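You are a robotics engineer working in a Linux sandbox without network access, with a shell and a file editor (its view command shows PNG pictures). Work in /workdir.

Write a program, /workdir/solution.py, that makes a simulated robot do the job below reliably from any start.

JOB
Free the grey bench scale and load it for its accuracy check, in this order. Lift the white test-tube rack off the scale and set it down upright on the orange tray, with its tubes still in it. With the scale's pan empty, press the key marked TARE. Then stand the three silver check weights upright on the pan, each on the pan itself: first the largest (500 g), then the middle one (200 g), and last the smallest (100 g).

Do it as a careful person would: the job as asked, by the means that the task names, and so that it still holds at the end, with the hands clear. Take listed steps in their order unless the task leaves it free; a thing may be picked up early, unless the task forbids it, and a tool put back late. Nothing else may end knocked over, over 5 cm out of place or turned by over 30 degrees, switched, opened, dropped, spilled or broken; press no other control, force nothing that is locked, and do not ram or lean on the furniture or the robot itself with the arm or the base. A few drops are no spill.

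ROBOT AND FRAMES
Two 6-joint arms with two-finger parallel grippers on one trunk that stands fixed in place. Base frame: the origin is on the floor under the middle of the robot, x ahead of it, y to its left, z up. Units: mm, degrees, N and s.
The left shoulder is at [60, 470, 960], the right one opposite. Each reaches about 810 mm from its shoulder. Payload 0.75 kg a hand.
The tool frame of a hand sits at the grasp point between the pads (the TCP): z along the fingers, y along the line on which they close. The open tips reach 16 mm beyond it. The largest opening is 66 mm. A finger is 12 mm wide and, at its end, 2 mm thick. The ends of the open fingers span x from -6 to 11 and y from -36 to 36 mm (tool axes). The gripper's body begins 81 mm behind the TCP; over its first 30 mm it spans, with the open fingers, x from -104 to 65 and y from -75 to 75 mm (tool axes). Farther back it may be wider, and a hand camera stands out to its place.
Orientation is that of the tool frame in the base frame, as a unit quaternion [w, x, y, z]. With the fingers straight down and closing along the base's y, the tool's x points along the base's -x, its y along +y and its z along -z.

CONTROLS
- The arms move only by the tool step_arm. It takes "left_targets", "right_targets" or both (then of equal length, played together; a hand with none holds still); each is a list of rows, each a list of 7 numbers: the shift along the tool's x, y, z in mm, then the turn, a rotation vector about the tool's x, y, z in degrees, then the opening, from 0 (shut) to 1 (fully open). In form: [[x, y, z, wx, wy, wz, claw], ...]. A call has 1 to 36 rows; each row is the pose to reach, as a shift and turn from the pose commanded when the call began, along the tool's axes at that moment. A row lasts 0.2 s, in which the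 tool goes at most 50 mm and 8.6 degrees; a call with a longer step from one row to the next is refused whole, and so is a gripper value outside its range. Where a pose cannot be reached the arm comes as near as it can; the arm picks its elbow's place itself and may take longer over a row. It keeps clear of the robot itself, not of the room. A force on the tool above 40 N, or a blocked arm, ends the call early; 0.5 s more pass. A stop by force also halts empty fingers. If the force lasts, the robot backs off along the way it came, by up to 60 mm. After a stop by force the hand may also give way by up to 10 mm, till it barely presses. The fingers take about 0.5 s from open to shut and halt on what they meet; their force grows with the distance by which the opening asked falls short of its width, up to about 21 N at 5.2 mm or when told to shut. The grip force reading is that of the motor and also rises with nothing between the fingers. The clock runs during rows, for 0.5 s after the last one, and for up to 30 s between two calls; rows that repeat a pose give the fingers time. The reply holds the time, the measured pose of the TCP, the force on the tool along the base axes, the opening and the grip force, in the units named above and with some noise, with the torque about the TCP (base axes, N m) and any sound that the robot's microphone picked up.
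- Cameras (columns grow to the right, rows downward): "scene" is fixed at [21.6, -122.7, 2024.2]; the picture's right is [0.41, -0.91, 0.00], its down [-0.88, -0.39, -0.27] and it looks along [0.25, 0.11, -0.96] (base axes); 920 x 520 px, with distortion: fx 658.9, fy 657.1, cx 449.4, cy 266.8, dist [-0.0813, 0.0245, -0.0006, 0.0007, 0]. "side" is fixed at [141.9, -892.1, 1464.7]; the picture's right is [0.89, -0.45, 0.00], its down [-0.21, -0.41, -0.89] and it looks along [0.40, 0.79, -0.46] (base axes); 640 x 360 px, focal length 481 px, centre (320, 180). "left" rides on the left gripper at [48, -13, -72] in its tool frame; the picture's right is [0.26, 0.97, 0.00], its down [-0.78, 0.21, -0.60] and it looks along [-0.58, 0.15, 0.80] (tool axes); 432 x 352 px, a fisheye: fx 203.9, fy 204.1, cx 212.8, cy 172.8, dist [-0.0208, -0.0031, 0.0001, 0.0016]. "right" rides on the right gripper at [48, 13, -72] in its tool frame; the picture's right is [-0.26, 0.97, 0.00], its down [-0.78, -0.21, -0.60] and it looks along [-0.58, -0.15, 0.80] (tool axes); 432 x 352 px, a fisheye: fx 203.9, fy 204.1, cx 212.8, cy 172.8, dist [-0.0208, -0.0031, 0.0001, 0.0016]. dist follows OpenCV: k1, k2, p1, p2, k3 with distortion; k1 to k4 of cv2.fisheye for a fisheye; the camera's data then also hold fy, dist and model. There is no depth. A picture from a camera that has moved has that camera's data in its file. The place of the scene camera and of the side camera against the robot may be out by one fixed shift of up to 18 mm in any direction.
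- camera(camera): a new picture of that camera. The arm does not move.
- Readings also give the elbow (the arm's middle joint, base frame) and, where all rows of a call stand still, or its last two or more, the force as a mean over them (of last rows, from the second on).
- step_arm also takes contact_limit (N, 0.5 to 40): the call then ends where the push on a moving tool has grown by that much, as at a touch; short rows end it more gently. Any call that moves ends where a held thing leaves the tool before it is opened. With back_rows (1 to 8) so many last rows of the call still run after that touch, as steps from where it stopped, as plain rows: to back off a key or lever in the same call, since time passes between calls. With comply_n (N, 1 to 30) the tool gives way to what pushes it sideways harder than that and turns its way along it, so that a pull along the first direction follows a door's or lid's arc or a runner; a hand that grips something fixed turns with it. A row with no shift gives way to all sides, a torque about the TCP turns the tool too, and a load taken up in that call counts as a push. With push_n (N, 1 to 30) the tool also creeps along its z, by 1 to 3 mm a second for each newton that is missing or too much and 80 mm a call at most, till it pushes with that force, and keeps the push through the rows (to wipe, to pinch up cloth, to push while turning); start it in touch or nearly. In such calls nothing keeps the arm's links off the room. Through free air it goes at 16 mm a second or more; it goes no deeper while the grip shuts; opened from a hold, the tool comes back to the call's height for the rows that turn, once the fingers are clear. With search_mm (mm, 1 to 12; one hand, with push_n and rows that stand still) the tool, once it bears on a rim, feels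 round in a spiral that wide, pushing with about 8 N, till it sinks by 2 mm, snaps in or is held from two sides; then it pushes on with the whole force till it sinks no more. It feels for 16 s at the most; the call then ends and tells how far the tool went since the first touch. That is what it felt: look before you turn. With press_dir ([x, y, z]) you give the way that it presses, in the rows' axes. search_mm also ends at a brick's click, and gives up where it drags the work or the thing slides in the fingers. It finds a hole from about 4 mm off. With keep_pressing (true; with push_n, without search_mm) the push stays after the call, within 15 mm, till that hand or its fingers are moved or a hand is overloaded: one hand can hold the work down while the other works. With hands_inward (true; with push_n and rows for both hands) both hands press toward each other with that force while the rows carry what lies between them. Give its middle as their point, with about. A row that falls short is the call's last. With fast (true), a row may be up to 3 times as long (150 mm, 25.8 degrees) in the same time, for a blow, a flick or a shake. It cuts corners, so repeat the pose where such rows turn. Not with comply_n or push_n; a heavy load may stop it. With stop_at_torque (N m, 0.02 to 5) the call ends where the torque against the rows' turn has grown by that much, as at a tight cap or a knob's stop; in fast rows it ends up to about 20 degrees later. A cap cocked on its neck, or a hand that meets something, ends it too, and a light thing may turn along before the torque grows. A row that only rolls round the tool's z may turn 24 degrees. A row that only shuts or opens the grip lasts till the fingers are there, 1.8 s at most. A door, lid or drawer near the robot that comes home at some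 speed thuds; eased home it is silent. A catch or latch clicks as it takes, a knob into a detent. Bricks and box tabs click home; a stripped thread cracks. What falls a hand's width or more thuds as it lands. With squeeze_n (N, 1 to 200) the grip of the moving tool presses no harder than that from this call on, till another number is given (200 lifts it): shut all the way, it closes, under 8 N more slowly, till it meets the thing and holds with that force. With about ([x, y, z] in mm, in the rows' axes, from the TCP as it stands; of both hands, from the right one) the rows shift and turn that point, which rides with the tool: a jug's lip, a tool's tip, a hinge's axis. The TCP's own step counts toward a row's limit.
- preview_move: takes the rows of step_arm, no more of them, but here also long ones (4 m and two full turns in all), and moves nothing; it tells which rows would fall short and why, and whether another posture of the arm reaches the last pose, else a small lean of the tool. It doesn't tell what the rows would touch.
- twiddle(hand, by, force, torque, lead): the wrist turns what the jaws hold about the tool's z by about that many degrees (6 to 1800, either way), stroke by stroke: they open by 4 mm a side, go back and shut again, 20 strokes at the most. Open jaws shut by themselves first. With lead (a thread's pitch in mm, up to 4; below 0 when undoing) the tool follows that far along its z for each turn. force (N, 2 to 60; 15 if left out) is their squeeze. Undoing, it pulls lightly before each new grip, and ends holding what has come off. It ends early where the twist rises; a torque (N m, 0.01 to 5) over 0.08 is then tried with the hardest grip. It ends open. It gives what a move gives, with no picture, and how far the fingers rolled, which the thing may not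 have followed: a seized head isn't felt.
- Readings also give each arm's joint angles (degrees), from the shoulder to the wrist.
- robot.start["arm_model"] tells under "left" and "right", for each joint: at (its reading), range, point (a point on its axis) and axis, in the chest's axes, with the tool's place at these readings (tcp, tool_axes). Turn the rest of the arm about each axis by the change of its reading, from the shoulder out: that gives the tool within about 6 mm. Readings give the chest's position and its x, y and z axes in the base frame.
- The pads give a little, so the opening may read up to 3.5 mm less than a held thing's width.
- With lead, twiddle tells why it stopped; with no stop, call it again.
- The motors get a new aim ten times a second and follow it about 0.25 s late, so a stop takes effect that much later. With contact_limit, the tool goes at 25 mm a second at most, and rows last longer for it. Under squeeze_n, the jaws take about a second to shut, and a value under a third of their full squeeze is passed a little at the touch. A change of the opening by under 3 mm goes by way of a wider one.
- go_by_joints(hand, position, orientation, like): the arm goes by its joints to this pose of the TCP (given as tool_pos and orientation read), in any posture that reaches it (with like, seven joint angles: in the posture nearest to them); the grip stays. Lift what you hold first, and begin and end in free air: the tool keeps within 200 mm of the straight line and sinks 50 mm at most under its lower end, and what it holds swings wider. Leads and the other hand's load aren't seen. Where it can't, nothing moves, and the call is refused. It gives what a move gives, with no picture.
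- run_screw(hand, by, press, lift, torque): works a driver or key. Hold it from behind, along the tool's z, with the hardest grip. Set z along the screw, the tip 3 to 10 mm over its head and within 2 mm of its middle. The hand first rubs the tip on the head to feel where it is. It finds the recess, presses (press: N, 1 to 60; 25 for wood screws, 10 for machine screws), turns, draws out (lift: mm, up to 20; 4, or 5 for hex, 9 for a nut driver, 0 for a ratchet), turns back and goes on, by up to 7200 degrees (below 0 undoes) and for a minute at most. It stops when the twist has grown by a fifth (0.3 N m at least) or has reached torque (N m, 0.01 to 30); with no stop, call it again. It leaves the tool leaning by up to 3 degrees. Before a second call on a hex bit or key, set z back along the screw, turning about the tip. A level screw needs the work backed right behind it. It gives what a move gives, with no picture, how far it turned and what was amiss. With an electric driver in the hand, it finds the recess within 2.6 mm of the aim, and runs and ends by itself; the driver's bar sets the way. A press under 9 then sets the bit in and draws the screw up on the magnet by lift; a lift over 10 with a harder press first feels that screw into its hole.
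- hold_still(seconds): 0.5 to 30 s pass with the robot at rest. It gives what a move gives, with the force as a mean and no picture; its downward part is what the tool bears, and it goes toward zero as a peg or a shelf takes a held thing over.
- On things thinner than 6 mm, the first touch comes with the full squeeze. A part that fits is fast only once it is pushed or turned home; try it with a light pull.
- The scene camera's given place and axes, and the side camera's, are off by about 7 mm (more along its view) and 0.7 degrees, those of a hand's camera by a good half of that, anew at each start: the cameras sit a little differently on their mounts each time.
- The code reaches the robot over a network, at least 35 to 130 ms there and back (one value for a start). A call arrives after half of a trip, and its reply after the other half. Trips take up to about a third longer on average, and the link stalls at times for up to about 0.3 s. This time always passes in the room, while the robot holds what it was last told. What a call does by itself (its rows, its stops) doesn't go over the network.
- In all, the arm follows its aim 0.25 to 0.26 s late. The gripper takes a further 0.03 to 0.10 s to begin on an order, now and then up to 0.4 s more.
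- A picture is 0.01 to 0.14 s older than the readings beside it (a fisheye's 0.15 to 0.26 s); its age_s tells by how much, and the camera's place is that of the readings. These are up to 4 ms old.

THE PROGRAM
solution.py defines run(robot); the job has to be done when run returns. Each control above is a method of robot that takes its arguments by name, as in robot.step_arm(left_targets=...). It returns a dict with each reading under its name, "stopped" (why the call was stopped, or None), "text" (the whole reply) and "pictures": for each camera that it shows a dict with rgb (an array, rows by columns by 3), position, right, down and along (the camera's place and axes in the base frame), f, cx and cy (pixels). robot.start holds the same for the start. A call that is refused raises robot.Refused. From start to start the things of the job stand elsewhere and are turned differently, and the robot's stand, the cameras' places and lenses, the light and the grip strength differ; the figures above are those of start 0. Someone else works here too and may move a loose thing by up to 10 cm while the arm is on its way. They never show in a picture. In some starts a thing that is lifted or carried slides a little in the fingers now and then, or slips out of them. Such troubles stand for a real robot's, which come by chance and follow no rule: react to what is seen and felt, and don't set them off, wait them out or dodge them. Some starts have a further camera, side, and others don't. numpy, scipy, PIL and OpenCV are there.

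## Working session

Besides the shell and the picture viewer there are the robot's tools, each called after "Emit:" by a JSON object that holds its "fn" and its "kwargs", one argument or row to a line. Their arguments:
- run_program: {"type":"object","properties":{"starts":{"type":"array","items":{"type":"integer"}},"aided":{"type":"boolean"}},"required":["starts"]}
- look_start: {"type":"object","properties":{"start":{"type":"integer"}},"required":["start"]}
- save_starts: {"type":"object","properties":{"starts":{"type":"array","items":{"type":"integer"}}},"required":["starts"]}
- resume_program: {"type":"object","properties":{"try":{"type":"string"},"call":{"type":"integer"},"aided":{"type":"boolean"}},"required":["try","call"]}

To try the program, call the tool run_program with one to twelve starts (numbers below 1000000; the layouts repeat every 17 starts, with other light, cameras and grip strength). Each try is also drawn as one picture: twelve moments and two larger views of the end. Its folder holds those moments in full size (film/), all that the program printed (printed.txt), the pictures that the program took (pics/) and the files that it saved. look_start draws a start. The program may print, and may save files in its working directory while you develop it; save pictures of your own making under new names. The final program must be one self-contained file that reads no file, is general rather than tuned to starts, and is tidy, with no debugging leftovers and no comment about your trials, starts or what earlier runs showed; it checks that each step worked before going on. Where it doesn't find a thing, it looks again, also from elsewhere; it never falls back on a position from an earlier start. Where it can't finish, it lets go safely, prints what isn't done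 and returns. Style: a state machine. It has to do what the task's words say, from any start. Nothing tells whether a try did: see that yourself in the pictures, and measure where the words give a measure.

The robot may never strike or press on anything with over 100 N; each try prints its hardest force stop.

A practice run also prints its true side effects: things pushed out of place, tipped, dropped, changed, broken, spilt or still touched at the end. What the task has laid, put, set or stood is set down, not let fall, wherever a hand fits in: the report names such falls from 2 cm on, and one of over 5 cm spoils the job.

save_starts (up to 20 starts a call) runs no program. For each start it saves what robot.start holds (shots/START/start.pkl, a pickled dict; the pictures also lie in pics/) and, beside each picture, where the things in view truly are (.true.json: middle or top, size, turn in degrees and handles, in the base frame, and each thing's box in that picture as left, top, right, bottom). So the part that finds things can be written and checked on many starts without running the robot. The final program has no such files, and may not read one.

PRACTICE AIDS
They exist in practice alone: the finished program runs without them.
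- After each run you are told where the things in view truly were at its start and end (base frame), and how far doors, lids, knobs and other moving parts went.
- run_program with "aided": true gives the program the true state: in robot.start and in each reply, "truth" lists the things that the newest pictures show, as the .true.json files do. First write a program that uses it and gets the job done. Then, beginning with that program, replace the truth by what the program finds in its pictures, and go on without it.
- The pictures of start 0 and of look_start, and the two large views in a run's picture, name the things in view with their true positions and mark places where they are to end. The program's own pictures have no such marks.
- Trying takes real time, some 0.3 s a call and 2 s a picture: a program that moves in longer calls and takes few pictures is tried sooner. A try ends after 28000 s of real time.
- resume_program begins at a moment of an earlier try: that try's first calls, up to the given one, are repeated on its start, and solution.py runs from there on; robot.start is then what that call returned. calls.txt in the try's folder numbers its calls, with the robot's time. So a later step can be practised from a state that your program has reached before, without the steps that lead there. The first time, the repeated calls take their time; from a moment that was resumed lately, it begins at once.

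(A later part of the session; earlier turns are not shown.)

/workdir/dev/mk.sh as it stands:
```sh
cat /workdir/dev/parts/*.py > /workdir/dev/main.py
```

```bash
cd /workdir; sh dev/mk.sh; sed -n 1,520p dev/main.py
```

```text
"""Free the bench scale, tare it and load it with its three check weights."""
import contextlib
import itertools
from dataclasses import dataclass

import cv2
import numpy as np
from scipy import ndimage
from scipy.optimize import least_squares
from scipy.spatial.transform import Rotation

# ---------------------------------------------------------------- geometry
# Poses are 4 x 4 matrices; lengths are in mm and angles in degrees.


def pose(rotation=None, position=(0, 0, 0)):
    t = np.eye(4)
    if rotation is not None:
        t[:3, :3] = rotation
    t[:3, 3] = position
    return t


def shift(x, y, z):
    return pose(None, (x, y, z))


def turn(x, y, z):
    """The turn given by a rotation vector."""
    return pose(Rotation.from_rotvec([x, y, z], degrees=True).as_matrix())


def level(x, y, z, yaw):
    return shift(x, y, z) @ turn(0, 0, yaw)


def inverse(t):
    return pose(t[:3, :3].T, -t[:3, :3].T @ t[:3, 3])


def apply(t, points):
    return np.asarray(points, float) @ t[:3, :3].T + t[:3, 3]


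def carried(frames, points):
    """The points as each of an array of poses carries them."""
    flat = points.reshape(-1, 3) @ np.swapaxes(frames[..., :3, :3], -1, -2) + frames[..., None, :3, 3]
    return flat.reshape(frames.shape[:-2] + points.shape)


def moved(frames, shifts):
    """Copies of poses, shifted along the base axes."""
    return frames + np.einsum("...i,ij,k->...jk", shifts, np.eye(3, 4), [0, 0, 0, 1])


def twist(t):
    """A pose as shift and rotation vector."""
    return np.r_[t[:3, 3], Rotation.from_matrix(t[:3, :3]).as_rotvec(degrees=True)]


def untwist(v):
    return shift(*v[:3]) @ turn(*v[3:])


def gap(a, b):
    """Distance and angle between two poses."""
    v = twist(inverse(a) @ b)
    return np.linalg.norm(v[:3]), np.linalg.norm(v[3:])


def yaw_of(t):
    return np.degrees(np.arctan2(t[1, 0], t[0, 0]))


def levelled(t):
    return level(*t[:3, 3], yaw_of(t))


def tilt_of(t):
    return np.degrees(np.arccos(np.clip(t[2, 2], -1, 1)))


def wrap(angle, period=360):
    return (angle + period / 2) % period - period / 2


def unit(v):
    return v / (np.linalg.norm(v, axis=-1, keepdims=True) + 1e-9)


def lattice(*axes):
    """All combinations of the given coordinates, as an array of points."""
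    return np.stack(np.meshgrid(*axes, indexing="ij"), -1).astype(float)


# ---------------------------------------------------------------- pictures


class View:
    """A picture with its lens and the pose of its camera."""

    def __init__(self, picture, camera_pose=None, zoom=1):
        self.fisheye = picture.get("model") == "fisheye"
        self.rgb = cv2.resize(picture["rgb"], None, fx=zoom, fy=zoom, interpolation=cv2.INTER_CUBIC).astype(np.float32)
        self.grey = self.rgb.mean(2)
        self.focal = zoom * np.array([picture["f"], picture.get("fy", picture["f"])])
        self.centre = zoom * np.array([picture["cx"], picture["cy"]]) + (zoom - 1) / 2
        self.dist = np.array(picture.get("dist", [0.0] * 5), float)
        axes = np.array([picture["right"], picture["down"], picture["along"]]).T
        stated = pose(Rotation.from_matrix(axes).as_matrix(), picture["position"])
        self.pose = stated if camera_pose is None else camera_pose
        self.clear = np.ones(self.grey.shape, np.float32)
        if self.fisheye:
            rows, cols = np.indices(self.grey.shape)
            self.clear[np.hypot(cols - self.centre[0], rows - self.centre[1]) > self.focal[0]] = 0

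    def lens(self, points):
        """Pixels of points given in the camera's own frame."""
        xy, z, k = points[..., :2], points[..., 2:], self.dist
        if self.fisheye:
            r = np.linalg.norm(xy, axis=-1, keepdims=True) + 1e-9
            a = np.minimum(np.arctan2(r, z), 1.5)
            s = a * a
            xy = xy / r * a * (1 + s * (k[0] + s * (k[1] + s * (k[2] + s * k[3]))))
        else:
            xy = np.clip(xy / np.maximum(z, 1e-3), -1.6, 1.6)
            s = (xy * xy).sum(-1, keepdims=True)
            cross = 2 * xy.prod(-1, keepdims=True)
            xy = (xy * (1 + s * (k[0] + s * (k[1] + s * k[4])))
                  + cross * k[[2, 3]] + (s + 2 * xy * xy) * k[[3, 2]])
        return xy * self.focal + self.centre

    def pixels(self, points, frame=None):
        """Pixels of points given in the base frame, or in the frame of a thing."""
        to_camera = inverse(self.pose) if frame is None else inverse(self.pose) @ frame
        return self.lens(apply(to_camera, points))

    def sample(self, image, pixels):
        """Values of an image at pixels; zero outside it."""
        flat = pixels.reshape(-1, 2).astype(np.float32)
        padded = np.resize(flat, (len(flat) // 1024 + 1, 1024, 2))
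        values = cv2.remap(image, padded, None, cv2.INTER_LINEAR)
        return values.reshape(-1, *image.shape[2:])[:len(flat)].reshape(pixels.shape[:-1] + image.shape[2:])

    def hide(self, points, frame=None, margin=2):
        """Marks what lies behind a convex thing as out of view."""
        hull = cv2.convexHull(self.pixels(points, frame).reshape(-1, 2).round().astype(np.int32))
        cv2.fillConvexPoly(self.clear, hull, 0)
        cv2.polylines(self.clear, [hull], True, 0, 2 * margin + 1)

    def shows(self, pixels):
        return self.sample(self.clear, pixels) > 0.99


LEVEL = [10, 10, 0.1, 0.01, 0.01, 3]  # the spread of a pose whose height is known and which stands level


def fit_pose(residuals, start, sigma):
    """The pose near start with the least residuals; sigma holds the spread of its six parts."""
    sigma = np.array(sigma, float)

    def cost(v):
        return np.r_[residuals(start @ untwist(v * sigma)), v]

    return start @ untwist(least_squares(cost, np.zeros(6), loss="soft_l1", max_nfev=15).x * sigma)


def normals(view, frame, points, tangents):
    """Unit normals, in the picture, of lines that pass through points."""
    along = unit(view.pixels(points + tangents, frame) - view.pixels(points, frame))
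    return along[..., ::-1] * [1, -1]


class Edges:
    """The edges in an image, for matching an outline: an array of line pieces, each given by its two ends.

    Where the edges are signed, the brighter side lies to the left of each piece."""

    def __init__(self, view, image, faint, signed=True):
        self.view, self.power = view, 1 if signed else 2
        dx, dy = (ndimage.gaussian_filter(image, 0.7, order=order) / faint for order in ((0, 1), (1, 0)))
        steep = np.hypot(dx, dy) + 1e-6
        sharp = np.maximum(steep - 0.9 * cv2.GaussianBlur(steep, (0, 0), 2.5), 0)  # soft shadows drop out
        field = ((dx + 1j * dy) / steep) ** self.power * sharp / (sharp + 1)
        self.field = cv2.GaussianBlur(np.dstack([field.real, field.imag]).astype(np.float32), (0, 0), 0.7)

    def project(self, pieces):
        """Middles, unit normals and lengths of line pieces in the picture."""
        ends = self.view.pixels(pieces)
        along = ends[..., 1, :] - ends[..., 0, :]
        return ends.mean(-2), unit(along)[..., ::-1] * [1, -1], np.linalg.norm(along, axis=-1)

    def response(self, pixels, normal):
        wanted = (normal @ [1, 1j]) ** self.power
        field = self.view.sample(self.field, pixels)
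        return field[..., 0] * wanted.real + field[..., 1] * wanted.imag

    def match(self, pieces):
        """How well outlines agree with the edges, up to 1, and the share of each that is in view."""
        pixels, normal, length = self.project(pieces)
        seen = length * self.view.shows(pixels)
        return (self.response(pixels, normal) * seen).sum(-1) / (seen.sum(-1) + 5), seen.sum(-1) / length.sum(-1)

    def refine(self, outline, start, sigma, reaches):
        """The pose near start in which an outline, given as a function of the pose, lies best on the edges."""
        frame = start
        for reach in reaches:
            pieces = apply(inverse(frame), outline(frame))
            pixels, normal, length = self.project(apply(frame, pieces))
            offsets = np.linspace(-1, 1, 33)[:, None]
            tries = pixels + reach * offsets[..., None] * normal
            response = self.response(tries, normal)
            best = (response * (1 - 0.25 * offsets ** 2)).argmax(0), np.arange(len(pixels))
            weight = 3 * np.maximum(response[best], 0) * self.view.shows(tries).all(0) * np.sqrt(np.minimum(length / 6, 1))
            frame = fit_pose(lambda t: ((self.project(apply(t, pieces))[0] - tries[best]) * normal).sum(1) * weight,
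                             start, sigma)
        return frame


def polygon(corners, step):
    """The outline through corners and back to the first, in pieces no longer than step."""
    corners = np.array(corners, float)
    points = np.concatenate([np.linspace(a, b, int(np.ceil(np.linalg.norm(b - a) / step)), endpoint=False)
                             for a, b in zip(corners, np.roll(corners, -1, 0))])
    return np.stack([points, np.roll(points, -1, 0)], 1)


def rectangle(x0, x1, y0, y1, z, step):
    """The outline of a bright rectangle."""
    return polygon([(x0, y0, z), (x1, y0, z), (x1, y1, z), (x0, y1, z)], step)


def flattened(view, image, plane, half, step):
    """An image as it lies on a plane: its values, which of them are in view, and their places on the plane."""
    places = lattice(*[np.arange(-h, h + 0.1, step) for h in half], [0])[:, :, 0]
    pixels = view.pixels(places, plane)
    return view.sample(image, pixels), view.shows(pixels), places


def best_stamp(flat, places, stamp, yaws):
    """The score and pose on the plane at which a pattern, given as a function of x and y, best fits a flat image."""
    step = places[1, 0, 0] - places[0, 0, 0]
    patch = lattice(*[np.arange(-int(200 / step), int(200 / step) + 1) * step] * 2, [0])[:, :, 0]
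    found = []
    for yaw in yaws:
        kernel = stamp(*np.abs(apply(turn(0, 0, -yaw), patch)[..., :2]).transpose(2, 0, 1)).astype(np.float32)
        scores = cv2.filter2D(flat.astype(np.float32), -1, kernel / np.abs(kernel).sum(), borderType=cv2.BORDER_CONSTANT)
        found.append((scores.max(), level(*places.reshape(-1, 3)[scores.argmax()], yaw)))
    return max(found, key=lambda f: f[0])


# ---------------------------------------------------------------- the fingers in a hand's picture

FULL_OPENING = 66.0
TIP = np.array([3.9, 0.0, 15.5])  # between the finger ends, in the tool frame
PADS = TIP - [0, 0, 6]  # where they hold a weight


def finger_section(behind, opening):
    """Corners of the finger on the +y side, so far behind its end: inner back, inner front, outer front, outer back."""
    back, front = -0.75 - 0.347 * behind, 8.66 + 0.208 * behind
    inner, outer = opening / 2 + 0.091 * behind, opening / 2 + 1.5 + 0.411 * behind
    z = TIP[2] - behind
    return np.array([[back, inner, z], [front, inner, z], [front, outer, z], [back, outer, z]])


def mask_fingers(view, tool, opening):
    """Marks what the fingers hide as out of view."""
    sections = np.array([finger_section(behind, opening) for behind in (0, 15, 30, 42, 55, 70, 85)])
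    sections[4:, 1:3, 0] += 9  # the knuckle
    for side, k in itertools.product((1, -1), range(len(sections) - 1)):
        view.hide(sections[k:k + 2] * [1, side, 1], tool)


def finger_outline(opening):
    """Points on the outline of both fingers as the hand's camera sees it, and the lines' directions."""
    root, end, far = (finger_section(behind, opening) for behind in (0, 2, 40))
    edges = [(end[0], far[0], 10), (end[2], far[2] * 0.7 + end[2] * 0.3, 8),
             (root[0] + [2, 0, 0], root[1] - [3, 0, 0], 5)]
    points = np.concatenate([np.linspace(a, b, n) for a, b, n in edges])
    tangents = np.concatenate([np.tile(unit(b - a), (n, 1)) for a, b, n in edges])
    return np.r_[points, points * [1, -1, 1]], np.r_[tangents, tangents * [1, -1, 1]]


def calibrate_mount(picture, stated, opening):
    """The camera's pose in the tool frame, found from the fingers' outline, and the share of it that was seen."""
    view = View(picture, stated)
    root = ndimage.gaussian_filter(np.sqrt(view.grey), 0.7)
    points, tangents = finger_outline(opening)
    cores = np.c_[np.full(len(points), 2.5), np.sign(points[:, 1]) * (opening / 2 + 5), np.full(len(points), -8)]
    normal = normals(view, np.eye(4), points, tangents)
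    normal *= np.sign(((view.pixels(points) - view.pixels(cores)) * normal).sum(1))[:, None]

    def edge(pixels):
        rise = view.sample(root, pixels + 0.8 * normal) - view.sample(root, pixels - 0.8 * normal)
        return rise * (view.sample(root, pixels - 2.5 * normal) < 11)

    steps = lattice(*[np.arange(-12, 12.1)] * 3).reshape(-1, 3)
    scores = np.clip(edge(view.pixels(points + steps[:, None])), -1, 2).mean(1) - 0.0005 * (steps ** 2).sum(1)
    tool = shift(*steps[scores.argmax()])
    for reach in (3, 2):
        tries = view.pixels(points, tool) + np.arange(-reach, reach + 0.1, 0.2)[:, None, None] * normal
        rise = edge(tries)
        found, weight = tries[rise.argmax(0), np.arange(len(points))], np.clip(rise.max(0) / 2, 0, 1) ** 2
        tool = fit_pose(lambda t: ((view.pixels(points, t) - found) * normal).sum(1) * weight / 0.3,
                        tool, [4, 4, 4, 0.2, 0.2, 0.2])
    return inverse(tool) @ stated, np.mean(edge(view.pixels(points, tool)) > 1)


# ---------------------------------------------------------------- the rack
# Its frame lies in the middle of the top deck, with y along its length.

RACK_PITCH = np.array([20.8, 19.83])
RACK_CELLS = np.array([6, 12])
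RACK_HALF = RACK_PITCH * RACK_CELLS / 2
RACK_HEIGHT = 70.0


def deck_bars(margin=0):
    """Middles and directions of the bar pieces between the crossings of the top deck."""
    middles, tangents = [], []
    for axis in (0, 1):
        lines = [np.arange(-n / 2 - margin, n / 2 + margin + 0.1) for n in RACK_CELLS]
        lines[axis] = lines[axis][:-1] + 0.5
        xy = lattice(*lines).reshape(-1, 2) * RACK_PITCH
        middles.append(np.c_[xy, np.zeros(len(xy))])
        tangents.append(np.tile(np.eye(3)[axis], (len(xy), 1)))
    return np.concatenate(middles), np.concatenate(tangents)


def find_bars(view, rack, middles, tangents, reach):
    """Looks across each bar piece for a bright line: gives its place, its contrast and if it is in view."""
    across = np.cross(tangents, [0, 0, 1])
    offsets = np.arange(-reach - 4, reach + 4.1, 0.25)
    points = (middles[:, None, None] + across[:, None, None] * offsets[:, None, None]
              + tangents[:, None, None] * np.linspace(-6, 6, 7)[:, None])
    pixels = view.pixels(points, rack)
    profile = ndimage.gaussian_filter1d(view.sample(view.grey, pixels).mean(2), 2, axis=1)
    ridge = profile[:, 16:-16] - np.maximum(profile[:, 2:-30], profile[:, 30:-2])
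    best = ridge.argmax(1)
    contrast = ridge.max(1) * (best > 0) * (best < ridge.shape[1] - 1)
    width = np.abs(((pixels[:, -1, 3] - pixels[:, 0, 3]) * normals(view, rack, middles, tangents)).sum(1))
    seen = view.shows(pixels[:, 12:-12:4]).all((1, 2)) & (width / np.ptp(offsets) > 0.3)
    return middles + across * offsets[16 + best, None], contrast, seen


def align_deck(view, start, sigma, reaches):
    """Refines a pose of the rack on the bars of its top deck."""
    rack, (middles, tangents) = start, deck_bars()
    for reach in reaches:
        found, contrast, seen = find_bars(view, rack, middles, tangents, reach)
        weight = np.clip(contrast / 20, 0, 1) * seen / 0.4
        pixels, normal = view.pixels(found, rack), normals(view, rack, found, tangents)
        rack = fit_pose(lambda t: ((view.pixels(middles, t) - pixels) * normal).sum(1) * weight, start, sigma)
    return rack


def deck_ridges(view, rack, half):
    """Points of bright lines in the plane of the top deck: those along y, and those along x."""
    plane = lattice(np.arange(-half[0], half[0]), np.arange(-half[1], half[1]), [0])[:, :, 0]
    pixels = view.pixels(plane, rack)
    flat = view.sample(view.grey, pixels)
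    seen = ndimage.minimum_filter(view.shows(pixels), 9, mode="constant")
    for axis in (0, 1):
        smooth = ndimage.gaussian_filter(flat, np.roll([0.7, 2.5], axis))
        ridge = (smooth - np.maximum(np.roll(smooth, 4, axis), np.roll(smooth, -4, axis))) * seen
        crest = (ridge == ndimage.maximum_filter1d(ridge, 7, axis)) & (ridge > 5)
        crest &= np.indices(crest.shape)[1 - axis] % 4 == 0
        yield plane[crest], np.minimum(ridge[crest], 30)


def lock_on_grid(view, rack, lean, rise):
    """Poses near a guess in which the bright lines repeat best with the pitch of the deck, each after its score."""
    eye = apply(inverse(rack), view.pose[:3, 3])
    leans = np.linspace(-lean, lean, 2 * int(lean / 1.5) + 1)
    turns = Rotation.from_rotvec(lattice(leans, leans, leans).reshape(-1, 3), degrees=True).as_matrix()
    heights = np.arange(max(eye[2] - rise, 50), max(eye[2] + rise, 50) + 1, 3.0)
    waves = []
    for axis, (points, weight) in enumerate(deck_ridges(view, rack, RACK_HALF + 25)):
        rays = np.einsum("tij,pj->tip", turns, points - eye)
        slope = (-2 * np.pi / RACK_PITCH[axis] * rays[:, axis] / rays[:, 2]).astype(np.float32)
        waves.append(np.stack([np.cos(slope * np.float32(h)) @ weight + 1j * (np.sin(slope * np.float32(h)) @ weight)
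                               for h in heights], 1))
    power = (np.abs(waves[0]) * np.abs(waves[1])).reshape(*[len(leans)] * 3, -1)
    peaks = np.flatnonzero(power == ndimage.maximum_filter(power, 3))
    for peak in peaks[np.argsort(-power.flat[peaks])[:3]]:
        t, h = divmod(peak, len(heights))
        xy = np.array([-np.angle(wave[t, h]) for wave in waves]) / (2 * np.pi) * RACK_PITCH
        xy += np.round((eye[:2] - xy) / RACK_PITCH) * RACK_PITCH
        yield power.flat[peak], rack @ shift(*eye) @ pose(turns[t].T) @ shift(*-xy, -heights[h])


def count_cells(view, rack, reach):
    """Moves a pose by whole cells till its outline is the deck's; gives its score and the pose."""
    middles, tangents = deck_bars(reach + 1)
    _, contrast, seen = find_bars(view, rack, middles, tangents, 1.5)
    evidence = (np.clip(contrast / 16, 0, 1) - 0.4) * seen
    steps = lattice(*[np.arange(-reach, reach + 1)] * 2).reshape(-1, 2) * RACK_PITCH
    scores = (np.abs(middles[None, :, :2] - steps[:, None]) < RACK_HALF + 1).all(2) @ evidence
    return scores.max(), rack @ shift(*steps[scores.argmax()], 0)


def deck_evidence(view, rack):
    """The share of the deck's bars in view that show where a pose has them."""
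    _, contrast, seen = find_bars(view, rack, *deck_bars(), 1.2)
    return (np.clip(contrast / 12, 0, 1) * seen).sum() / (seen.sum() + 3)


def deck_candidates(view, guesses, lean, rise):
    locks = sorted((lock for guess in guesses for lock in lock_on_grid(view, guess, lean, rise)), key=lambda lock: -lock[0])
    return [align_deck(view, rack, [10, 10, 10, 3, 3, 3], [4, 2.5]) for _, rack in locks[:2 + int(len(guesses) ** 0.6)]]


def locate_rack(view, guesses, lean, rise):
    """The pose of the rack in a hand's picture, some degrees and cells off one of some guesses, or None."""
    found = [count_cells(view, rack, 6) for rack in deck_candidates(view, guesses, lean, rise)]
    score, rack = max(found, key=lambda f: f[0])
    rack = align_deck(view, rack, [10, 10, 10, 3, 3, 3], [3, 2])
    return rack if score > 11 and deck_evidence(view, rack) > 0.58 else None


def search_rack(view, guess, pivot):
    """The pose of a rack that may have dropped from a guess, and swung and tilted far about a pivot; or None."""
    arm = shift(*apply(inverse(guess), pivot)[:2], 0)
    for angles in ((range(-60, 61, 12), [0], [0]), (range(-48, 49, 12), range(-24, 25, 12), (-10, 0, 10))):
        swings = [turn(0, 0, yaw) @ turn(tilt, 0, 0) @ turn(0, roll, 0) for yaw, tilt, roll in itertools.product(*angles)]
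        rack = locate_rack(view, [guess @ arm @ swing @ inverse(arm) for swing in swings], 6, 57)
        if rack is not None:
            return rack
    return None


def track_rack(view, guess, tool):
    """The pose of the rack whose end at the tool is within half a cell of a guess, or None."""
    end = (inverse(guess) @ tool)[:3, 3] * [1, 1, 0]
    found = [align_deck(view, guess, [3, 3, 3, 1, 1, 1], [5, 3, 2])]
    for rack in deck_candidates(view, [guess], 7.5, 12):
        cells = np.round((apply(inverse(rack) @ guess, end) - end)[:2] / RACK_PITCH)
        found.append(rack @ shift(*cells * RACK_PITCH, 0))
    evidence = np.array([deck_evidence(view, rack) for rack in found])
    evidence[0] += 0.1
    return found[evidence.argmax()] if evidence.max() > 0.58 else None


def rack_stamp(x, y):
    on_bar = np.maximum(np.cos(2 * np.pi * x / RACK_PITCH[0]), np.cos(2 * np.pi * y / RACK_PITCH[1])) > 0.8
    outside = np.maximum(x - RACK_HALF[0], y - RACK_HALF[1])
    return np.select([outside < 2, outside < 24], [on_bar - 0.4, -0.1 * on_bar])


def sight_rack(view, planes, half):
    """The pose of a rack seen from afar, with its deck on one of some level planes, or None."""
    lines = np.clip(cv2.morphologyEx(view.grey, cv2.MORPH_TOPHAT, np.ones((7, 7))), 0, 40)
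    found = []
    for plane in planes:
        flat, seen, places = flattened(view, lines, plane, half, 2.5)
        score, place = best_stamp(flat * seen, places, rack_stamp, np.arange(-90, 90, 2))
        found.append((score, plane @ place))
    score, rack = count_cells(view, align_deck(view, max(found, key=lambda f: f[0])[1], LEVEL, [3, 2]), 2)
    return levelled(align_deck(view, rack, LEVEL, [2])) if score > 25 else None


# ---------------------------------------------------------------- the arms
# Joints: waist, shoulder, elbow, forearm roll, wrist pitch, hand roll, all counted as on the right arm.

UPPER_ARM = np.array([60.0, 0.0, 300.0])
FOREARM = 300.0
HAND_LENGTH = 200.0
JOINT_RANGE = np.array([[-175, 175], [-104, 70], [2, 178], [-175, 175], [-105, 126], [-175, 175]])
JOINT_FRICTION = np.array([0.2, 0.9, 0.55, 0.15, 0.25, 0.2])  # how far a moving joint trails its command
JOINT_SAG = np.array([0.0, 1.0, 0.3, 0.0, 0.0, 0.0])


def about(axis, angles):
    """Rotation matrices about a coordinate axis, for an array of angles."""
    c, s = np.cos(np.radians(angles)), np.sin(np.radians(angles))
    i, j = (axis + 1) % 3, (axis + 2) % 3
    r = np.zeros(np.shape(angles) + (3, 3))
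    r[..., axis, axis], r[..., i, i], r[..., j, j], r[..., j, i], r[..., i, j] = 1, c, c, s, -s
    return r


def forward(shoulder, q):
    """Tool poses, elbows and wrists for an array of joint angles."""
    upper = about(2, q[..., 0]) @ about(1, q[..., 1])
    fore = upper @ about(1, q[..., 2])
    elbow = shoulder + upper @ UPPER_ARM
    wrist = elbow + FOREARM * fore[..., 2]
    tool = np.tile(np.eye(4), q.shape[:-1] + (1, 1))
    tool[..., :3, :3] = fore @ about(2, q[..., 3]) @ about(1, q[..., 4]) @ about(2, q[..., 5])
    tool[..., :3, 3] = wrist + HAND_LENGTH * tool[..., :3, 2]
    return tool, elbow, wrist


def backward(shoulder, tool):
    """Joint angles, with the elbow up and the wrist bent forward, for an array of tool poses; NaN out of reach."""
    wrist = tool[..., :3, 3] - HAND_LENGTH * tool[..., :3, 2] - shoulder
    out, span, upper = np.hypot(wrist[..., 0], wrist[..., 1]), np.linalg.norm(wrist, axis=-1), np.linalg.norm(UPPER_ARM)
    slope = np.arctan2(out, wrist[..., 2])
    with np.errstate(invalid="ignore"):
        lift = slope - np.arccos((upper ** 2 + span ** 2 - FOREARM ** 2) / (2 * upper * span))
        drop = slope + np.arccos((FOREARM ** 2 + span ** 2 - upper ** 2) / (2 * FOREARM * span))
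    waist, lift = np.arctan2(wrist[..., 1], wrist[..., 0]), lift - np.arctan2(UPPER_ARM[0], UPPER_ARM[2])
    m = np.swapaxes(about(2, np.degrees(waist)) @ about(1, np.degrees(drop)), -1, -2) @ tool[..., :3, :3]
    return np.degrees(np.stack([waist, lift, drop - lift, np.arctan2(m[..., 1, 2], m[..., 0, 2]),
                                np.arccos(np.clip(m[..., 2, 2], -1, 1)), np.arctan2(m[..., 2, 1], -m[..., 2, 0])], -1))


def reading_pose(reply, name):
    w, x, y, z = reply[name + "_orientation"]
    return pose(Rotation.from_quat([x, y, z, w]).as_matrix(), reply[name + "_tool_pos"])


STAGE = 60.0  # how far a load is carried between checks of the grip


class Trouble(Exception):
    """A step did not work."""
```

```bash
cd /workdir; sed -n 520,975p dev/main.py
```

```text
class Link:
    """The robot, the newest readings that it gave, and the sounds that it has heard."""

    def __init__(self, robot):
        self.robot, self.readings, self.sounds = robot, robot.start, ""

    def step(self, name, rows):
        """Plays rows on one arm; tells why they ended early, if they did."""
        try:
            self.readings = self.robot.step_arm(**{name + "_targets": rows})
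        except self.robot.Refused as refusal:
            raise Trouble(f"a move of the {name} hand was refused: {refusal}") from refusal
        self.sounds += str(self.readings.get("heard") or "")
        return "fell short" if "out of reach" in self.readings["text"] else self.readings["stopped"]

    def picture(self, camera):
        return self.robot.camera(camera=camera)["pictures"][camera]


@dataclass
class Load:
    """What a hand holds."""

    name: str
    block: tuple  # two corners of the block that it fills
    held: np.ndarray  # its pose in the tool frame
    refuge: np.ndarray  # a pose in which it can be put down if all else fails
    troubles: int = 0


class Hand:
    """One arm with its gripper and camera. Its poses are the readings, corrected by what it has seen."""

    def __init__(self, link, name):
        self.link, self.name = link, name
        start = link.robot.start
        self.base = np.add(start["chest position"], start["arm_model"][name]["point"][1])
        self.shoulder = self.base  # where the arm stands as the scene camera has it
        self.bias = np.zeros(6)  # true joint angles less their readings
        self.sightings = {}
        self.glance = None  # the joints at the last picture
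        self.load = None
        self.opening = FULL_OPENING  # how far the fingers were last opened
        self.aim, self.claw, self.sag = self.joints, 1.0, JOINT_SAG
        self.stated_mount = inverse(reading_pose(start, name)) @ View(start["pictures"][name]).pose
        self.mount, self.mount_quality = calibrate_mount(start["pictures"][name], self.stated_mount, self.width)

    @property
    def joints(self):
        mirror = np.array([-1, 1, 1, -1, 1, -1]) if self.name == "left" else 1
        coarse = np.delete(self.link.readings[self.name + "_joint angles"], 2) * mirror
        fine = backward(self.base, reading_pose(self.link.readings, self.name))
        return fine if np.abs(fine - coarse).max() < 2 else coarse

    @property
    def width(self):
        return self.link.readings[self.name + "_grip_width"]

    @property
    def tool(self):
        return forward(self.shoulder, self.joints + self.bias)[0]

    def points(self):
        """Points all over the hand and its load, in the tool frame."""
        points = hand_points(self.width)
        return np.r_[points, apply(self.load.held, block_points(*self.load.block, 35))] if self.load else points

    def solve(self, tool):
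        """The joint readings at which the tool is at a pose."""
        return backward(self.shoulder, tool) - self.bias

    def send(self, aims, claws):
        """Plays joint aims as rows."""
        while len(aims):
            steps = inverse(forward(self.base, self.aim)[0]) @ forward(self.base, np.array(aims[:36]))[0]
            rows = [[*map(float, twist(step)), float(claw)] for step, claw in zip(steps, claws)]
            rows = list(itertools.takewhile(lambda row: np.linalg.norm(row[3:6]) < 160, rows))
            stopped = self.link.step(self.name, rows)
            self.aim, self.claw = aims[len(rows) - 1], rows[-1][6]
            aims, claws = aims[len(rows):], claws[len(rows):]
            if stopped or np.abs(self.joints - self.aim - self.sag).max() > 8:
                self.aim = self.joints - self.sag
                raise Trouble(f"the {self.name} hand {stopped or 'stayed behind'}")

    def follow(self, tools, speed):
        """Moves through tool poses at so many mm a second, leading each joint by its friction and sag."""
        path = np.vstack([self.joints, self.solve(tools)])
        if np.isnan(path).any():
            raise Trouble(f"the {self.name} hand cannot reach that far")
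        trail = path[0] - self.aim
        self.sag = np.clip(self.sag, trail - 1.3 * JOINT_FRICTION, trail + 1.3 * JOINT_FRICTION)
        low, high = np.minimum(trail, self.sag - JOINT_FRICTION), np.maximum(trail, self.sag + JOINT_FRICTION)
        lengths = [max(distance, 6.5 * angle) + 1e-6 for distance, angle in map(gap, [self.tool, *tools], tools)]
        way = np.r_[0, np.cumsum(lengths)]
        phase = np.linspace(0, 1, int(way[-1] * 1.5 / (0.2 * speed)) + 2)
        eased = way[-1] * phase ** 2 * (3 - 2 * phase)
        path = np.stack([np.interp(eased, way, column) for column in path.T], 1)
        aims = []
        for last, q in zip(path, path[1:]):
            trail = np.clip(trail - 1.2 * (q - last), low, high)
            aims.append(np.clip(q - trail, *(JOINT_RANGE + [1, -1]).T))
        self.send(aims + aims[-1:], [self.claw] * len(path))

    def carry(self, tools, speed):
        """Follows tool poses in short stages, and halts if the load slips."""
        width = self.width
        way = np.cumsum([gap(a, b)[0] for a, b in zip([self.tool, *tools], tools)]) // STAGE
        for stage in np.unique(way):
            self.follow(tools[way == stage], speed)
            if abs(self.width - width) > 3:
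                raise Trouble(f"the load of the {self.name} hand slipped")

    def move(self, goal, speed=100):
        """Moves straight to a pose."""
        here = self.tool
        step = twist(inverse(here) @ goal)
        count = int(max(np.linalg.norm(step[:3]) / 10, np.linalg.norm(step[3:]) / 3)) + 1
        self.follow(np.array([here @ untwist(step * k / count) for k in range(1, count + 1)]), speed)

    def settle(self, goal, tolerance=1.0, speed=60):
        """Moves to a pose and corrects what the soft joints leave over."""
        for _ in range(6):
            self.move(goal, speed)
            distance, angle = gap(self.tool, goal)
            if distance < tolerance and angle < tolerance:
                break

    def grip(self, opening, rows=3):
        """Opens or shuts the fingers to so many mm."""
        self.opening = opening or self.opening
        if self.claw == opening / FULL_OPENING:
            return
        claws = np.linspace(self.claw, opening / FULL_OPENING, rows + 1)[1:]
        self.send([self.aim] * (rows + 2), [*claws, claws[-1], claws[-1]])

    def lower(self, goal, beyond):
        """Creeps down to a pose, or so far beyond it, till the load is borne; tells whether it is.

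        The hand then stays behind and its force rises. A sticking joint does only the first."""
        stalls = 0
        for _ in range(120):
            height = (self.tool - goal)[2, 3]
            if height < -beyond:
                break
            self.move(shift(0, 0, height - 3) @ goal, 20)
            stalls = stalls + 1 if (self.tool - goal)[2, 3] > height - 1.2 else 0
            if stalls and self.link.readings[self.name + "_force"][2] > 15 - 4 * stalls + max(height, 0) / 4:
                return True
        return False

    def look(self, zoom=1):
        picture = self.link.picture(self.name)
        if self.mount_quality < 0.95 and self.claw > 0.5:
            mount, quality = calibrate_mount(picture, self.stated_mount, self.width)
            if quality > self.mount_quality:
                self.mount, self.mount_quality = mount, quality
        self.glance = self.joints
        view = View(picture, self.tool @ self.mount, zoom)
        mask_fingers(view, self.tool, self.width)
        return view

    def hide_in(self, view):
        """Marks what lies behind this hand as out of another camera's view."""
        for block in (*HAND_BLOCKS, FINGER_BLOCK):
            view.hide(block_points(*block), self.tool, 5 if view.fisheye else 8)

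    def learn(self, name, seen, known, spread):
        """Corrects the readings from a thing in the last picture whose pose is known to a spread; gives its pose after that."""
        relative = inverse(forward(self.shoulder, self.glance + self.bias)[0]) @ seen
        sightings = self.sightings | {name: (self.glance, relative, inverse(known), np.array(spread))}

        def misfit(v):
            shoulder = self.base + [*v[6:], 0]
            errors = [twist(reference @ forward(shoulder, joints + v[:6])[0] @ thing) / sigma
                      for joints, thing, reference, sigma in sightings.values()]
            astray = forward(self.base, self.glance + v[:6])[0] - forward(self.base, self.glance)[0]
            return np.concatenate(errors + [v / [1.5, 0.8, 0.8, 3, 2.5, 4, 15, 15], astray[:3, 3] / 7])

        fit = least_squares(misfit, np.r_[self.bias, (self.shoulder - self.base)[:2]], loss="soft_l1", f_scale=2)
        if np.abs(fit.fun).max() > 12:
            raise Trouble(f"what the {self.name} hand sees does not agree with its readings")
        self.sightings, self.bias, self.shoulder = sightings, fit.x[:6], self.base + [*fit.x[6:], 0]
        return forward(self.shoulder, self.glance + self.bias)[0] @ relative


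# ---------------------------------------------------------------- planning
# In a stance the fingers lean from straight down toward a heading; their closing line is level, but for a cant.

DOWN = pose(np.diag([-1.0, 1.0, -1.0]))
HAND_BLOCKS = [((-22, -75, -111), (22, 75, -81)), ((-104, -24, -135), (-22, 24, -81)),
               ((30, -28, -95), (65, 28, -62)), ((-35, -40, -225), (35, 40, -111))]
FINGER_BLOCK = (-25, -58, -81), (25, 58, 15)
EASY_STRETCH = {"large": 515, "middle": 560, "small": 570}  # beyond it, a loaded arm's friction reads as a collision


def stance(position, heading, lean, cant=0):
    """Tool poses for arrays of positions, headings and leans."""
    rotation = about(2, heading) @ about(0, cant) @ about(1, -np.asarray(lean, float)) @ DOWN[:3, :3]
    tool = np.tile(np.eye(4), np.broadcast_shapes(rotation.shape[:-2], np.shape(position)[:-1]) + (1, 1))
    tool[..., :3, :3], tool[..., :3, 3] = rotation, position
    return tool


def block_points(low, high, spacing=28):
    """Points all over a block."""
    return lattice(*[np.linspace(a, b, int((b - a) / spacing) + 2) for a, b in zip(low, high)]).reshape(-1, 3)


def block_planes(frame, low, high):
    """The faces of a block, as rows that give a point's distance outside each."""
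    return np.c_[np.r_[np.eye(3), -np.eye(3)], np.r_[np.negative(high), low]] @ inverse(frame)


BODY_POINTS = np.concatenate([block_points(*block) for block in HAND_BLOCKS])


def hand_points(opening):
    finger = np.concatenate([finger_section(behind, opening) for behind in (0, 16, 28, 38, 46, 54, 62, 70, 78)])
    return np.concatenate([finger, finger * [1, -1, 1], BODY_POINTS])


def strain(hand, tools, load=None):
    """How awkward tool poses are for an arm with a named load: over 1000 at its limits, and infinite beyond them."""
    q = hand.solve(tools)
    _, elbow, wrist = forward(hand.shoulder, q)
    span = np.linalg.norm(wrist - hand.shoulder, axis=-1)
    corners = np.array([[-104, 0, -135, 1], [65, 0, -95, 1], [0, 75, -111, 1], [0, -75, -111, 1], [0, 0, 15, 1]])
    corners = np.einsum("...ij,pj->...pi", tools[..., :3, :], corners)
    forearm, offset = unit(elbow - wrist)[..., None, :], corners - wrist[..., None, :]
    off_arm = np.linalg.norm(offset - forearm * np.maximum((offset * forearm).sum(-1, keepdims=True), 0), axis=-1)
    off_base = np.linalg.norm((corners - hand.shoulder)[..., :2], axis=-1)
    leeway = np.minimum(q - JOINT_RANGE[:, 0], JOINT_RANGE[:, 1] - q).min(-1)
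    easy = (leeway > 4) & (span < 599) & (q[..., 4] > 15) & (off_arm.min(-1) > 55) & (off_base.min(-1) > 115)
    cost = (np.maximum(span - 525, 0) / 30) ** 2 + (np.maximum(230 - span, 0) / 30) ** 2
    stretch = np.maximum(span, np.linalg.norm(tools[..., :3, 3] - hand.shoulder, axis=-1) - 125)
    cost += (np.maximum(stretch - EASY_STRETCH.get(load, np.inf), 0) / 8) ** 2
    cost += (q[..., 3] / 70) ** 2 + (q[..., 5] / 130) ** 2 + 1000 * ~easy
    return np.where(leeway > -2, cost, np.inf)


def crowding(hand, tools, points, solids, margin):
    """How near the arm and points that ride with the tool come to solids: a cost and the least distance."""
    _, elbow, wrist = forward(hand.shoulder, np.nan_to_num(hand.solve(tools)))
    links = np.concatenate([np.linspace(wrist, elbow, 11, axis=-2), np.linspace(elbow, hand.shoulder, 8, axis=-2)[..., 1:4, :]], -2)
    aside = 22 * unit(np.cross(wrist - hand.shoulder, [0, 0, 1]))[..., None, :]
    world = np.concatenate([points @ np.swapaxes(tools[..., :3, :3], -1, -2) + tools[..., None, :3, 3],
                            links + aside - [0, 0, 32], links - aside - [0, 0, 32]], -2)
    cost, least = np.zeros(tools.shape[:-2]), np.full(tools.shape[:-2], np.inf)
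    for planes in solids:
        distance = (world @ planes[:, :3].T + planes[:, 3]).max(-1)
        cost = cost + 10 * (np.maximum(1 - distance / margin, 0) ** 4).sum(-1)
        least = np.minimum(least, distance.min(-1))
    return cost, least


def rate(hand, ways, points, solids, margin=25, load=None):
    """The cost of each of several ways, given as rows of tool poses: over 1000 if it is barred."""
    cost = strain(hand, ways, load).max(-1)
    able = cost < 1000
    if able.any():
        near, least = crowding(hand, ways[able], points, solids, margin)
        cost[able] += near.max(-1) + 1000 * (least.min(-1) < 2)
    return cost


def polar(hand, tool):
    """A tool pose as distance and bearing from the shoulder, height, heading off that bearing, lean and cant."""
    x, y, z = tool[:3, 3] - hand.shoulder * [1, 1, 0]
    bearing, heading, cant = np.degrees([np.arctan2(y, x), np.arctan2(-tool[0, 1], tool[1, 1]), np.arcsin(tool[2, 1])])
    fingers = about(0, -cant) @ about(2, -heading) @ tool[:3, 2]
    lean = np.degrees(np.arctan2(fingers[0], -fingers[2]))
    return np.array([np.hypot(x, y), bearing, z, wrap(heading - bearing), lean, cant])


def from_polar(hand, values):
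    radius, bearing, z, heading, lean, cant = np.moveaxis(values, -1, 0)
    position = np.stack([radius * np.cos(np.radians(bearing)), radius * np.sin(np.radians(bearing)), z], -1)
    return stance(position + hand.shoulder * [1, 1, 0], heading + bearing, lean, cant)


def detours(hand, goal):
    """Ways to a goal: up and back by more or less, across, and down again. A load may rise late, or sink early."""
    first, last = polar(hand, hand.tool), polar(hand, goal)
    if hand.load:
        spans = [(0, 1)] + ([(0.25, 1), (0.4, 1), (0.55, 1)] if first[2] < last[2] else [(0, 0.85), (0, 0.7)])
        choices = spans, (0, 20, 50, 100), [-90], (-80, -40, 0, 50, 130), (0, 50, 130)
    else:
        least_leans = [-90] if min(first[4], last[4]) > 0 else [-90, 5]
        choices = [(0, 1)], (-40, 0, 20, 45, 90, 150), least_leans, (0, 50, 130), (0, 50, 130)
    ways = []
    for span, rise, lean, *pulls in itertools.product(*choices):
        stops = first + np.outer([0, *np.repeat(span, 2), 1], last - first)
        stops[:, 2] = np.repeat([first[2], last[2]], 3)
        stops[2:4, 2] = np.maximum(stops[2:4, 2], max(first[2], last[2]) + rise)
        stops[2:4, 4] = np.maximum(stops[2:4, 4], lean)
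        stops[1:5, 0] -= np.repeat(pulls, 2) * [span[0] > 0, 1, 1, span[1] < 1]
        counts = [6 * (span[0] > 0), 5, 20 - 6 * (span != (0, 1)), 5, 6 * (span[1] < 1)]
        ways.append(np.concatenate([np.linspace(a, b, n + 1)[1:] for a, b, n in zip(stops, stops[1:], counts)]))
    return from_polar(hand, np.array(ways))


def route(hand, goal, solids, hazard):
    """Tool poses along the best free way to a goal. A load is kept away from where a function rates the hazard high."""
    points, margin, ways = hand.points(), 28 if hand.load else 50, detours(hand, goal)
    places = ways[..., :3, 3]
    steps = np.linalg.norm(np.diff(places, axis=1, prepend=np.tile(hand.tool[:3, 3], (len(ways), 1, 1))), axis=-1)
    cost = steps.sum(1) / 150 + (0.5 if hand.load else 0.1) * strain(hand, ways, hand.load and hand.load.name).mean(1)
    if hand.load:
        cost += (steps * hazard(carried(ways @ hand.load.held, np.multiply(hand.load.block[0], [0, 0, 1])))).sum(1) / 100
    at_ends = crowding(hand, np.array([hand.tool, goal]), points, solids, margin)[1].min()
    best, choice = np.inf, None
    for group in np.array_split(np.argsort(cost), len(ways) // 10):
        if cost[group[0]] < best:
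            near, least = crowding(hand, ways[group], points, solids, margin)
            total = cost[group] + near.mean(1) + np.maximum(min(16, at_ends) - least.min(1), 0)
            total[least.min(1) < min(2, at_ends - 2)] = np.inf
            if total.min() < best:
                best, choice = total.min(), group[total.argmin()]
    if choice is None:
        raise Trouble(f"no free way for the {hand.name} hand")
    return ways[choice]


# ---------------------------------------------------------------- what is known of the bench

BENCH = 850.0
BENCH_DEPTH = 392.0
WHOLE_BENCH = (400, 1150)  # half the length and width of the area in which things are sought
PAN_TOP = 961.0
PAN_HALF = np.array([105.0, 140.0])
TRAY_HALF = np.array([103.2, 154.2])
TRAY_RIM = 869.0
TRAY_FLOOR = 853.0
KEY = shift(-181, -69, -57) @ turn(0, -35, 0)  # the face of the TARE key in the frame of the pan
SCALE_BLOCK = (-200, -147, BENCH - PAN_TOP), (122, 147, -14)
RACK_BLOCK = (-64, -123, -RACK_HEIGHT), (64, 123, 0)
TUBES_BLOCK = RACK_BLOCK[0], (64, 123, 55)  # the rack with its tubes
WEIGHTS = {"large": (37.0, 69.0), "middle": (27.0, 51.0), "small": (21.0, 40.0)}  # diameter and height


def weight_block(size):
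    diameter, height = WEIGHTS[size]
    return (-diameter / 2, -diameter / 2, 0), (diameter / 2, diameter / 2, height)


def lying(size, yaw):
    """The pose of a weight on its side, with its knob toward a yaw and the middle of its body over the origin."""
    diameter, height = WEIGHTS[size]
    return level(0, 0, diameter / 2, yaw) @ turn(0, 90, 0) @ shift(0, 0, -0.4 * height)


def stands(weight):
    return tilt_of(weight) < 45


def at_rest(weight):
    """A weight's pose with its axis set plumb or level."""
    if stands(weight):
        return shift(*weight[:3, 3])
    return level(*weight[:3, 3], yaw_of(weight @ turn(0, -90, 0))) @ turn(0, 90, 0)


def turned_about(size, weight, yaws):
    """Poses of a lying weight as it is turned about its middle."""
    middle = apply(weight, [0, 0, 0.4 * WEIGHTS[size][1]])
    return np.array([level(*middle, yaw) @ shift(*-middle) @ weight for yaw in yaws])


class Room:
    """The poses of the things as last seen; None or missing where they are not known."""

    def __init__(self):
        self.pan = self.tray = self.rack = None
        self.weights = {}
        self.front = None  # x of the bench's front edge

    def solids(self, without=()):
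        """Everything that a hand has to keep off, as convex solids."""
        origin = (0, 0, 0)
        if self.front is None:
            return [block_planes(shift(0, 0, 1090), origin, origin)[2:3], block_planes(shift(520, 0, 0), origin, origin)[3:4]]
        back = shift(self.front + BENCH_DEPTH, 0, BENCH)
        slope = block_planes(self.pan @ KEY, origin, origin)[2]
        named = {"bench": block_planes(back, origin, origin)[2:3],
                 "frame": block_planes(back, origin, origin)[3:4],
                 "switch box": block_planes(back, (-30, -2000, 250), (50, 2000, 342)),
                 "scale": np.vstack([block_planes(self.pan, *SCALE_BLOCK), slope]),
                 "pan": block_planes(self.pan, (*-PAN_HALF, -30), (*PAN_HALF, 0))}
        if self.tray is not None:
            named["tray"] = block_planes(self.tray, (*-TRAY_HALF, -50), (*TRAY_HALF, 0))
        if self.rack is not None:
            named["rack"] = block_planes(self.rack, *TUBES_BLOCK)
        named.update({size: block_planes(place, *weight_block(size)) for size, place in self.weights.items()})
        return [planes for name, planes in named.items() if name not in without]

    def hazard(self, points):
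        """How bad it would be to lose a load at points: by its fall, and by what is near."""
        beside = (np.abs(apply(inverse(self.pan), points)[..., :2]) - PAN_HALF).max(-1)
        factor = 1 + np.maximum(self.front + 120 - points[..., 0], 0) / 50 + 1.5 * (np.abs(beside - 25) < 45)
        if self.rack_on_tray():
            factor += 3 * (np.abs(apply(inverse(self.tray), points)[..., :2]) < TRAY_HALF + 10).all(-1)
        else:
            for weight in self.weights.values():
                factor += 3 * np.clip(3 - np.linalg.norm((points - weight[:3, 3])[..., :2], axis=-1) / 60, 0, 1)
        return factor * (np.abs(points[..., 2] - np.interp(beside, [-25, 0], [PAN_TOP, BENCH])) + 20) / 100

    def bench_points(self, step, margin=8):
        """Points all over the bench on both sides of the scale, a margin off its edges, the scale and the tray."""
        points = lattice(self.front + np.arange(margin, BENCH_DEPTH - margin, step),
                         self.pan[1, 3] + np.arange(-620, 620, step), [BENCH]).reshape(-1, 3)
        for frame, (low, high) in ((self.pan, SCALE_BLOCK), (self.tray, (-TRAY_HALF, TRAY_HALF))):
            local = apply(inverse(frame), points)[:, :2]
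            points = points[((local + margin < low[:2]) | (local - margin > high[:2])).any(1)]
        return points

    def pan_points(self, step):
        return apply(self.pan, lattice(*[np.arange(-half, half, step) for half in PAN_HALF], [0]).reshape(-1, 3))

    def beds(self):
        """The two poses in which the rack stands in the middle of the tray."""
        return [self.tray @ level(0, 0, TRAY_FLOOR + RACK_HEIGHT - TRAY_RIM, yaw) for yaw in (0, 180)]

    def rack_on_tray(self):
        if self.rack is None or self.tray is None:
            return False
        corners = apply(inverse(self.beds()[0]) @ self.rack, lattice([-1, 1], [-1, 1], [0]) * [*RACK_HALF, 0])
        return bool((np.abs(corners) < [*TRAY_HALF - 10, 12]).all())

    def bears_rack(self):
        """Whether the rack stands firmly on the pan, or lower down."""
        x, y, z = apply(inverse(self.pan), self.rack[:3, 3])
        on_pan = abs(z - RACK_HEIGHT) < 8 and (np.abs([x, y]) < PAN_HALF - 20).all()
        return tilt_of(self.rack) < 4 and on_pan or self.rack[2, 3] < TRAY_RIM + RACK_HEIGHT

    def on_pan(self, size):
        """Whether a weight stands upright on the pan."""
        if size not in self.weights or not stands(self.weights[size]):
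            return False
        foot = (inverse(self.pan) @ self.weights[size])[:3, 3]
        return bool((np.abs(foot) < [*PAN_HALF - WEIGHTS[size][0] / 2, 10]).all())


# ---------------------------------------------------------------- finding the tray
# Its frame lies in the middle of its rim, with y along its length.

TRAY_CORNER = 20.0


def on_bench(tray):
    return level(*tray[:2, 3], TRAY_RIM, yaw_of(tray))


def tray_outline(tray):
    arcs = [apply(shift(*(TRAY_HALF - TRAY_CORNER) * signs, -2) @ turn(0, 0, 90 * k + angle), [TRAY_CORNER, 0, 0])
            for k, signs in enumerate([(1, 1), (-1, 1), (-1, -1), (1, -1)]) for angle in (0, 30, 60, 90)]
```

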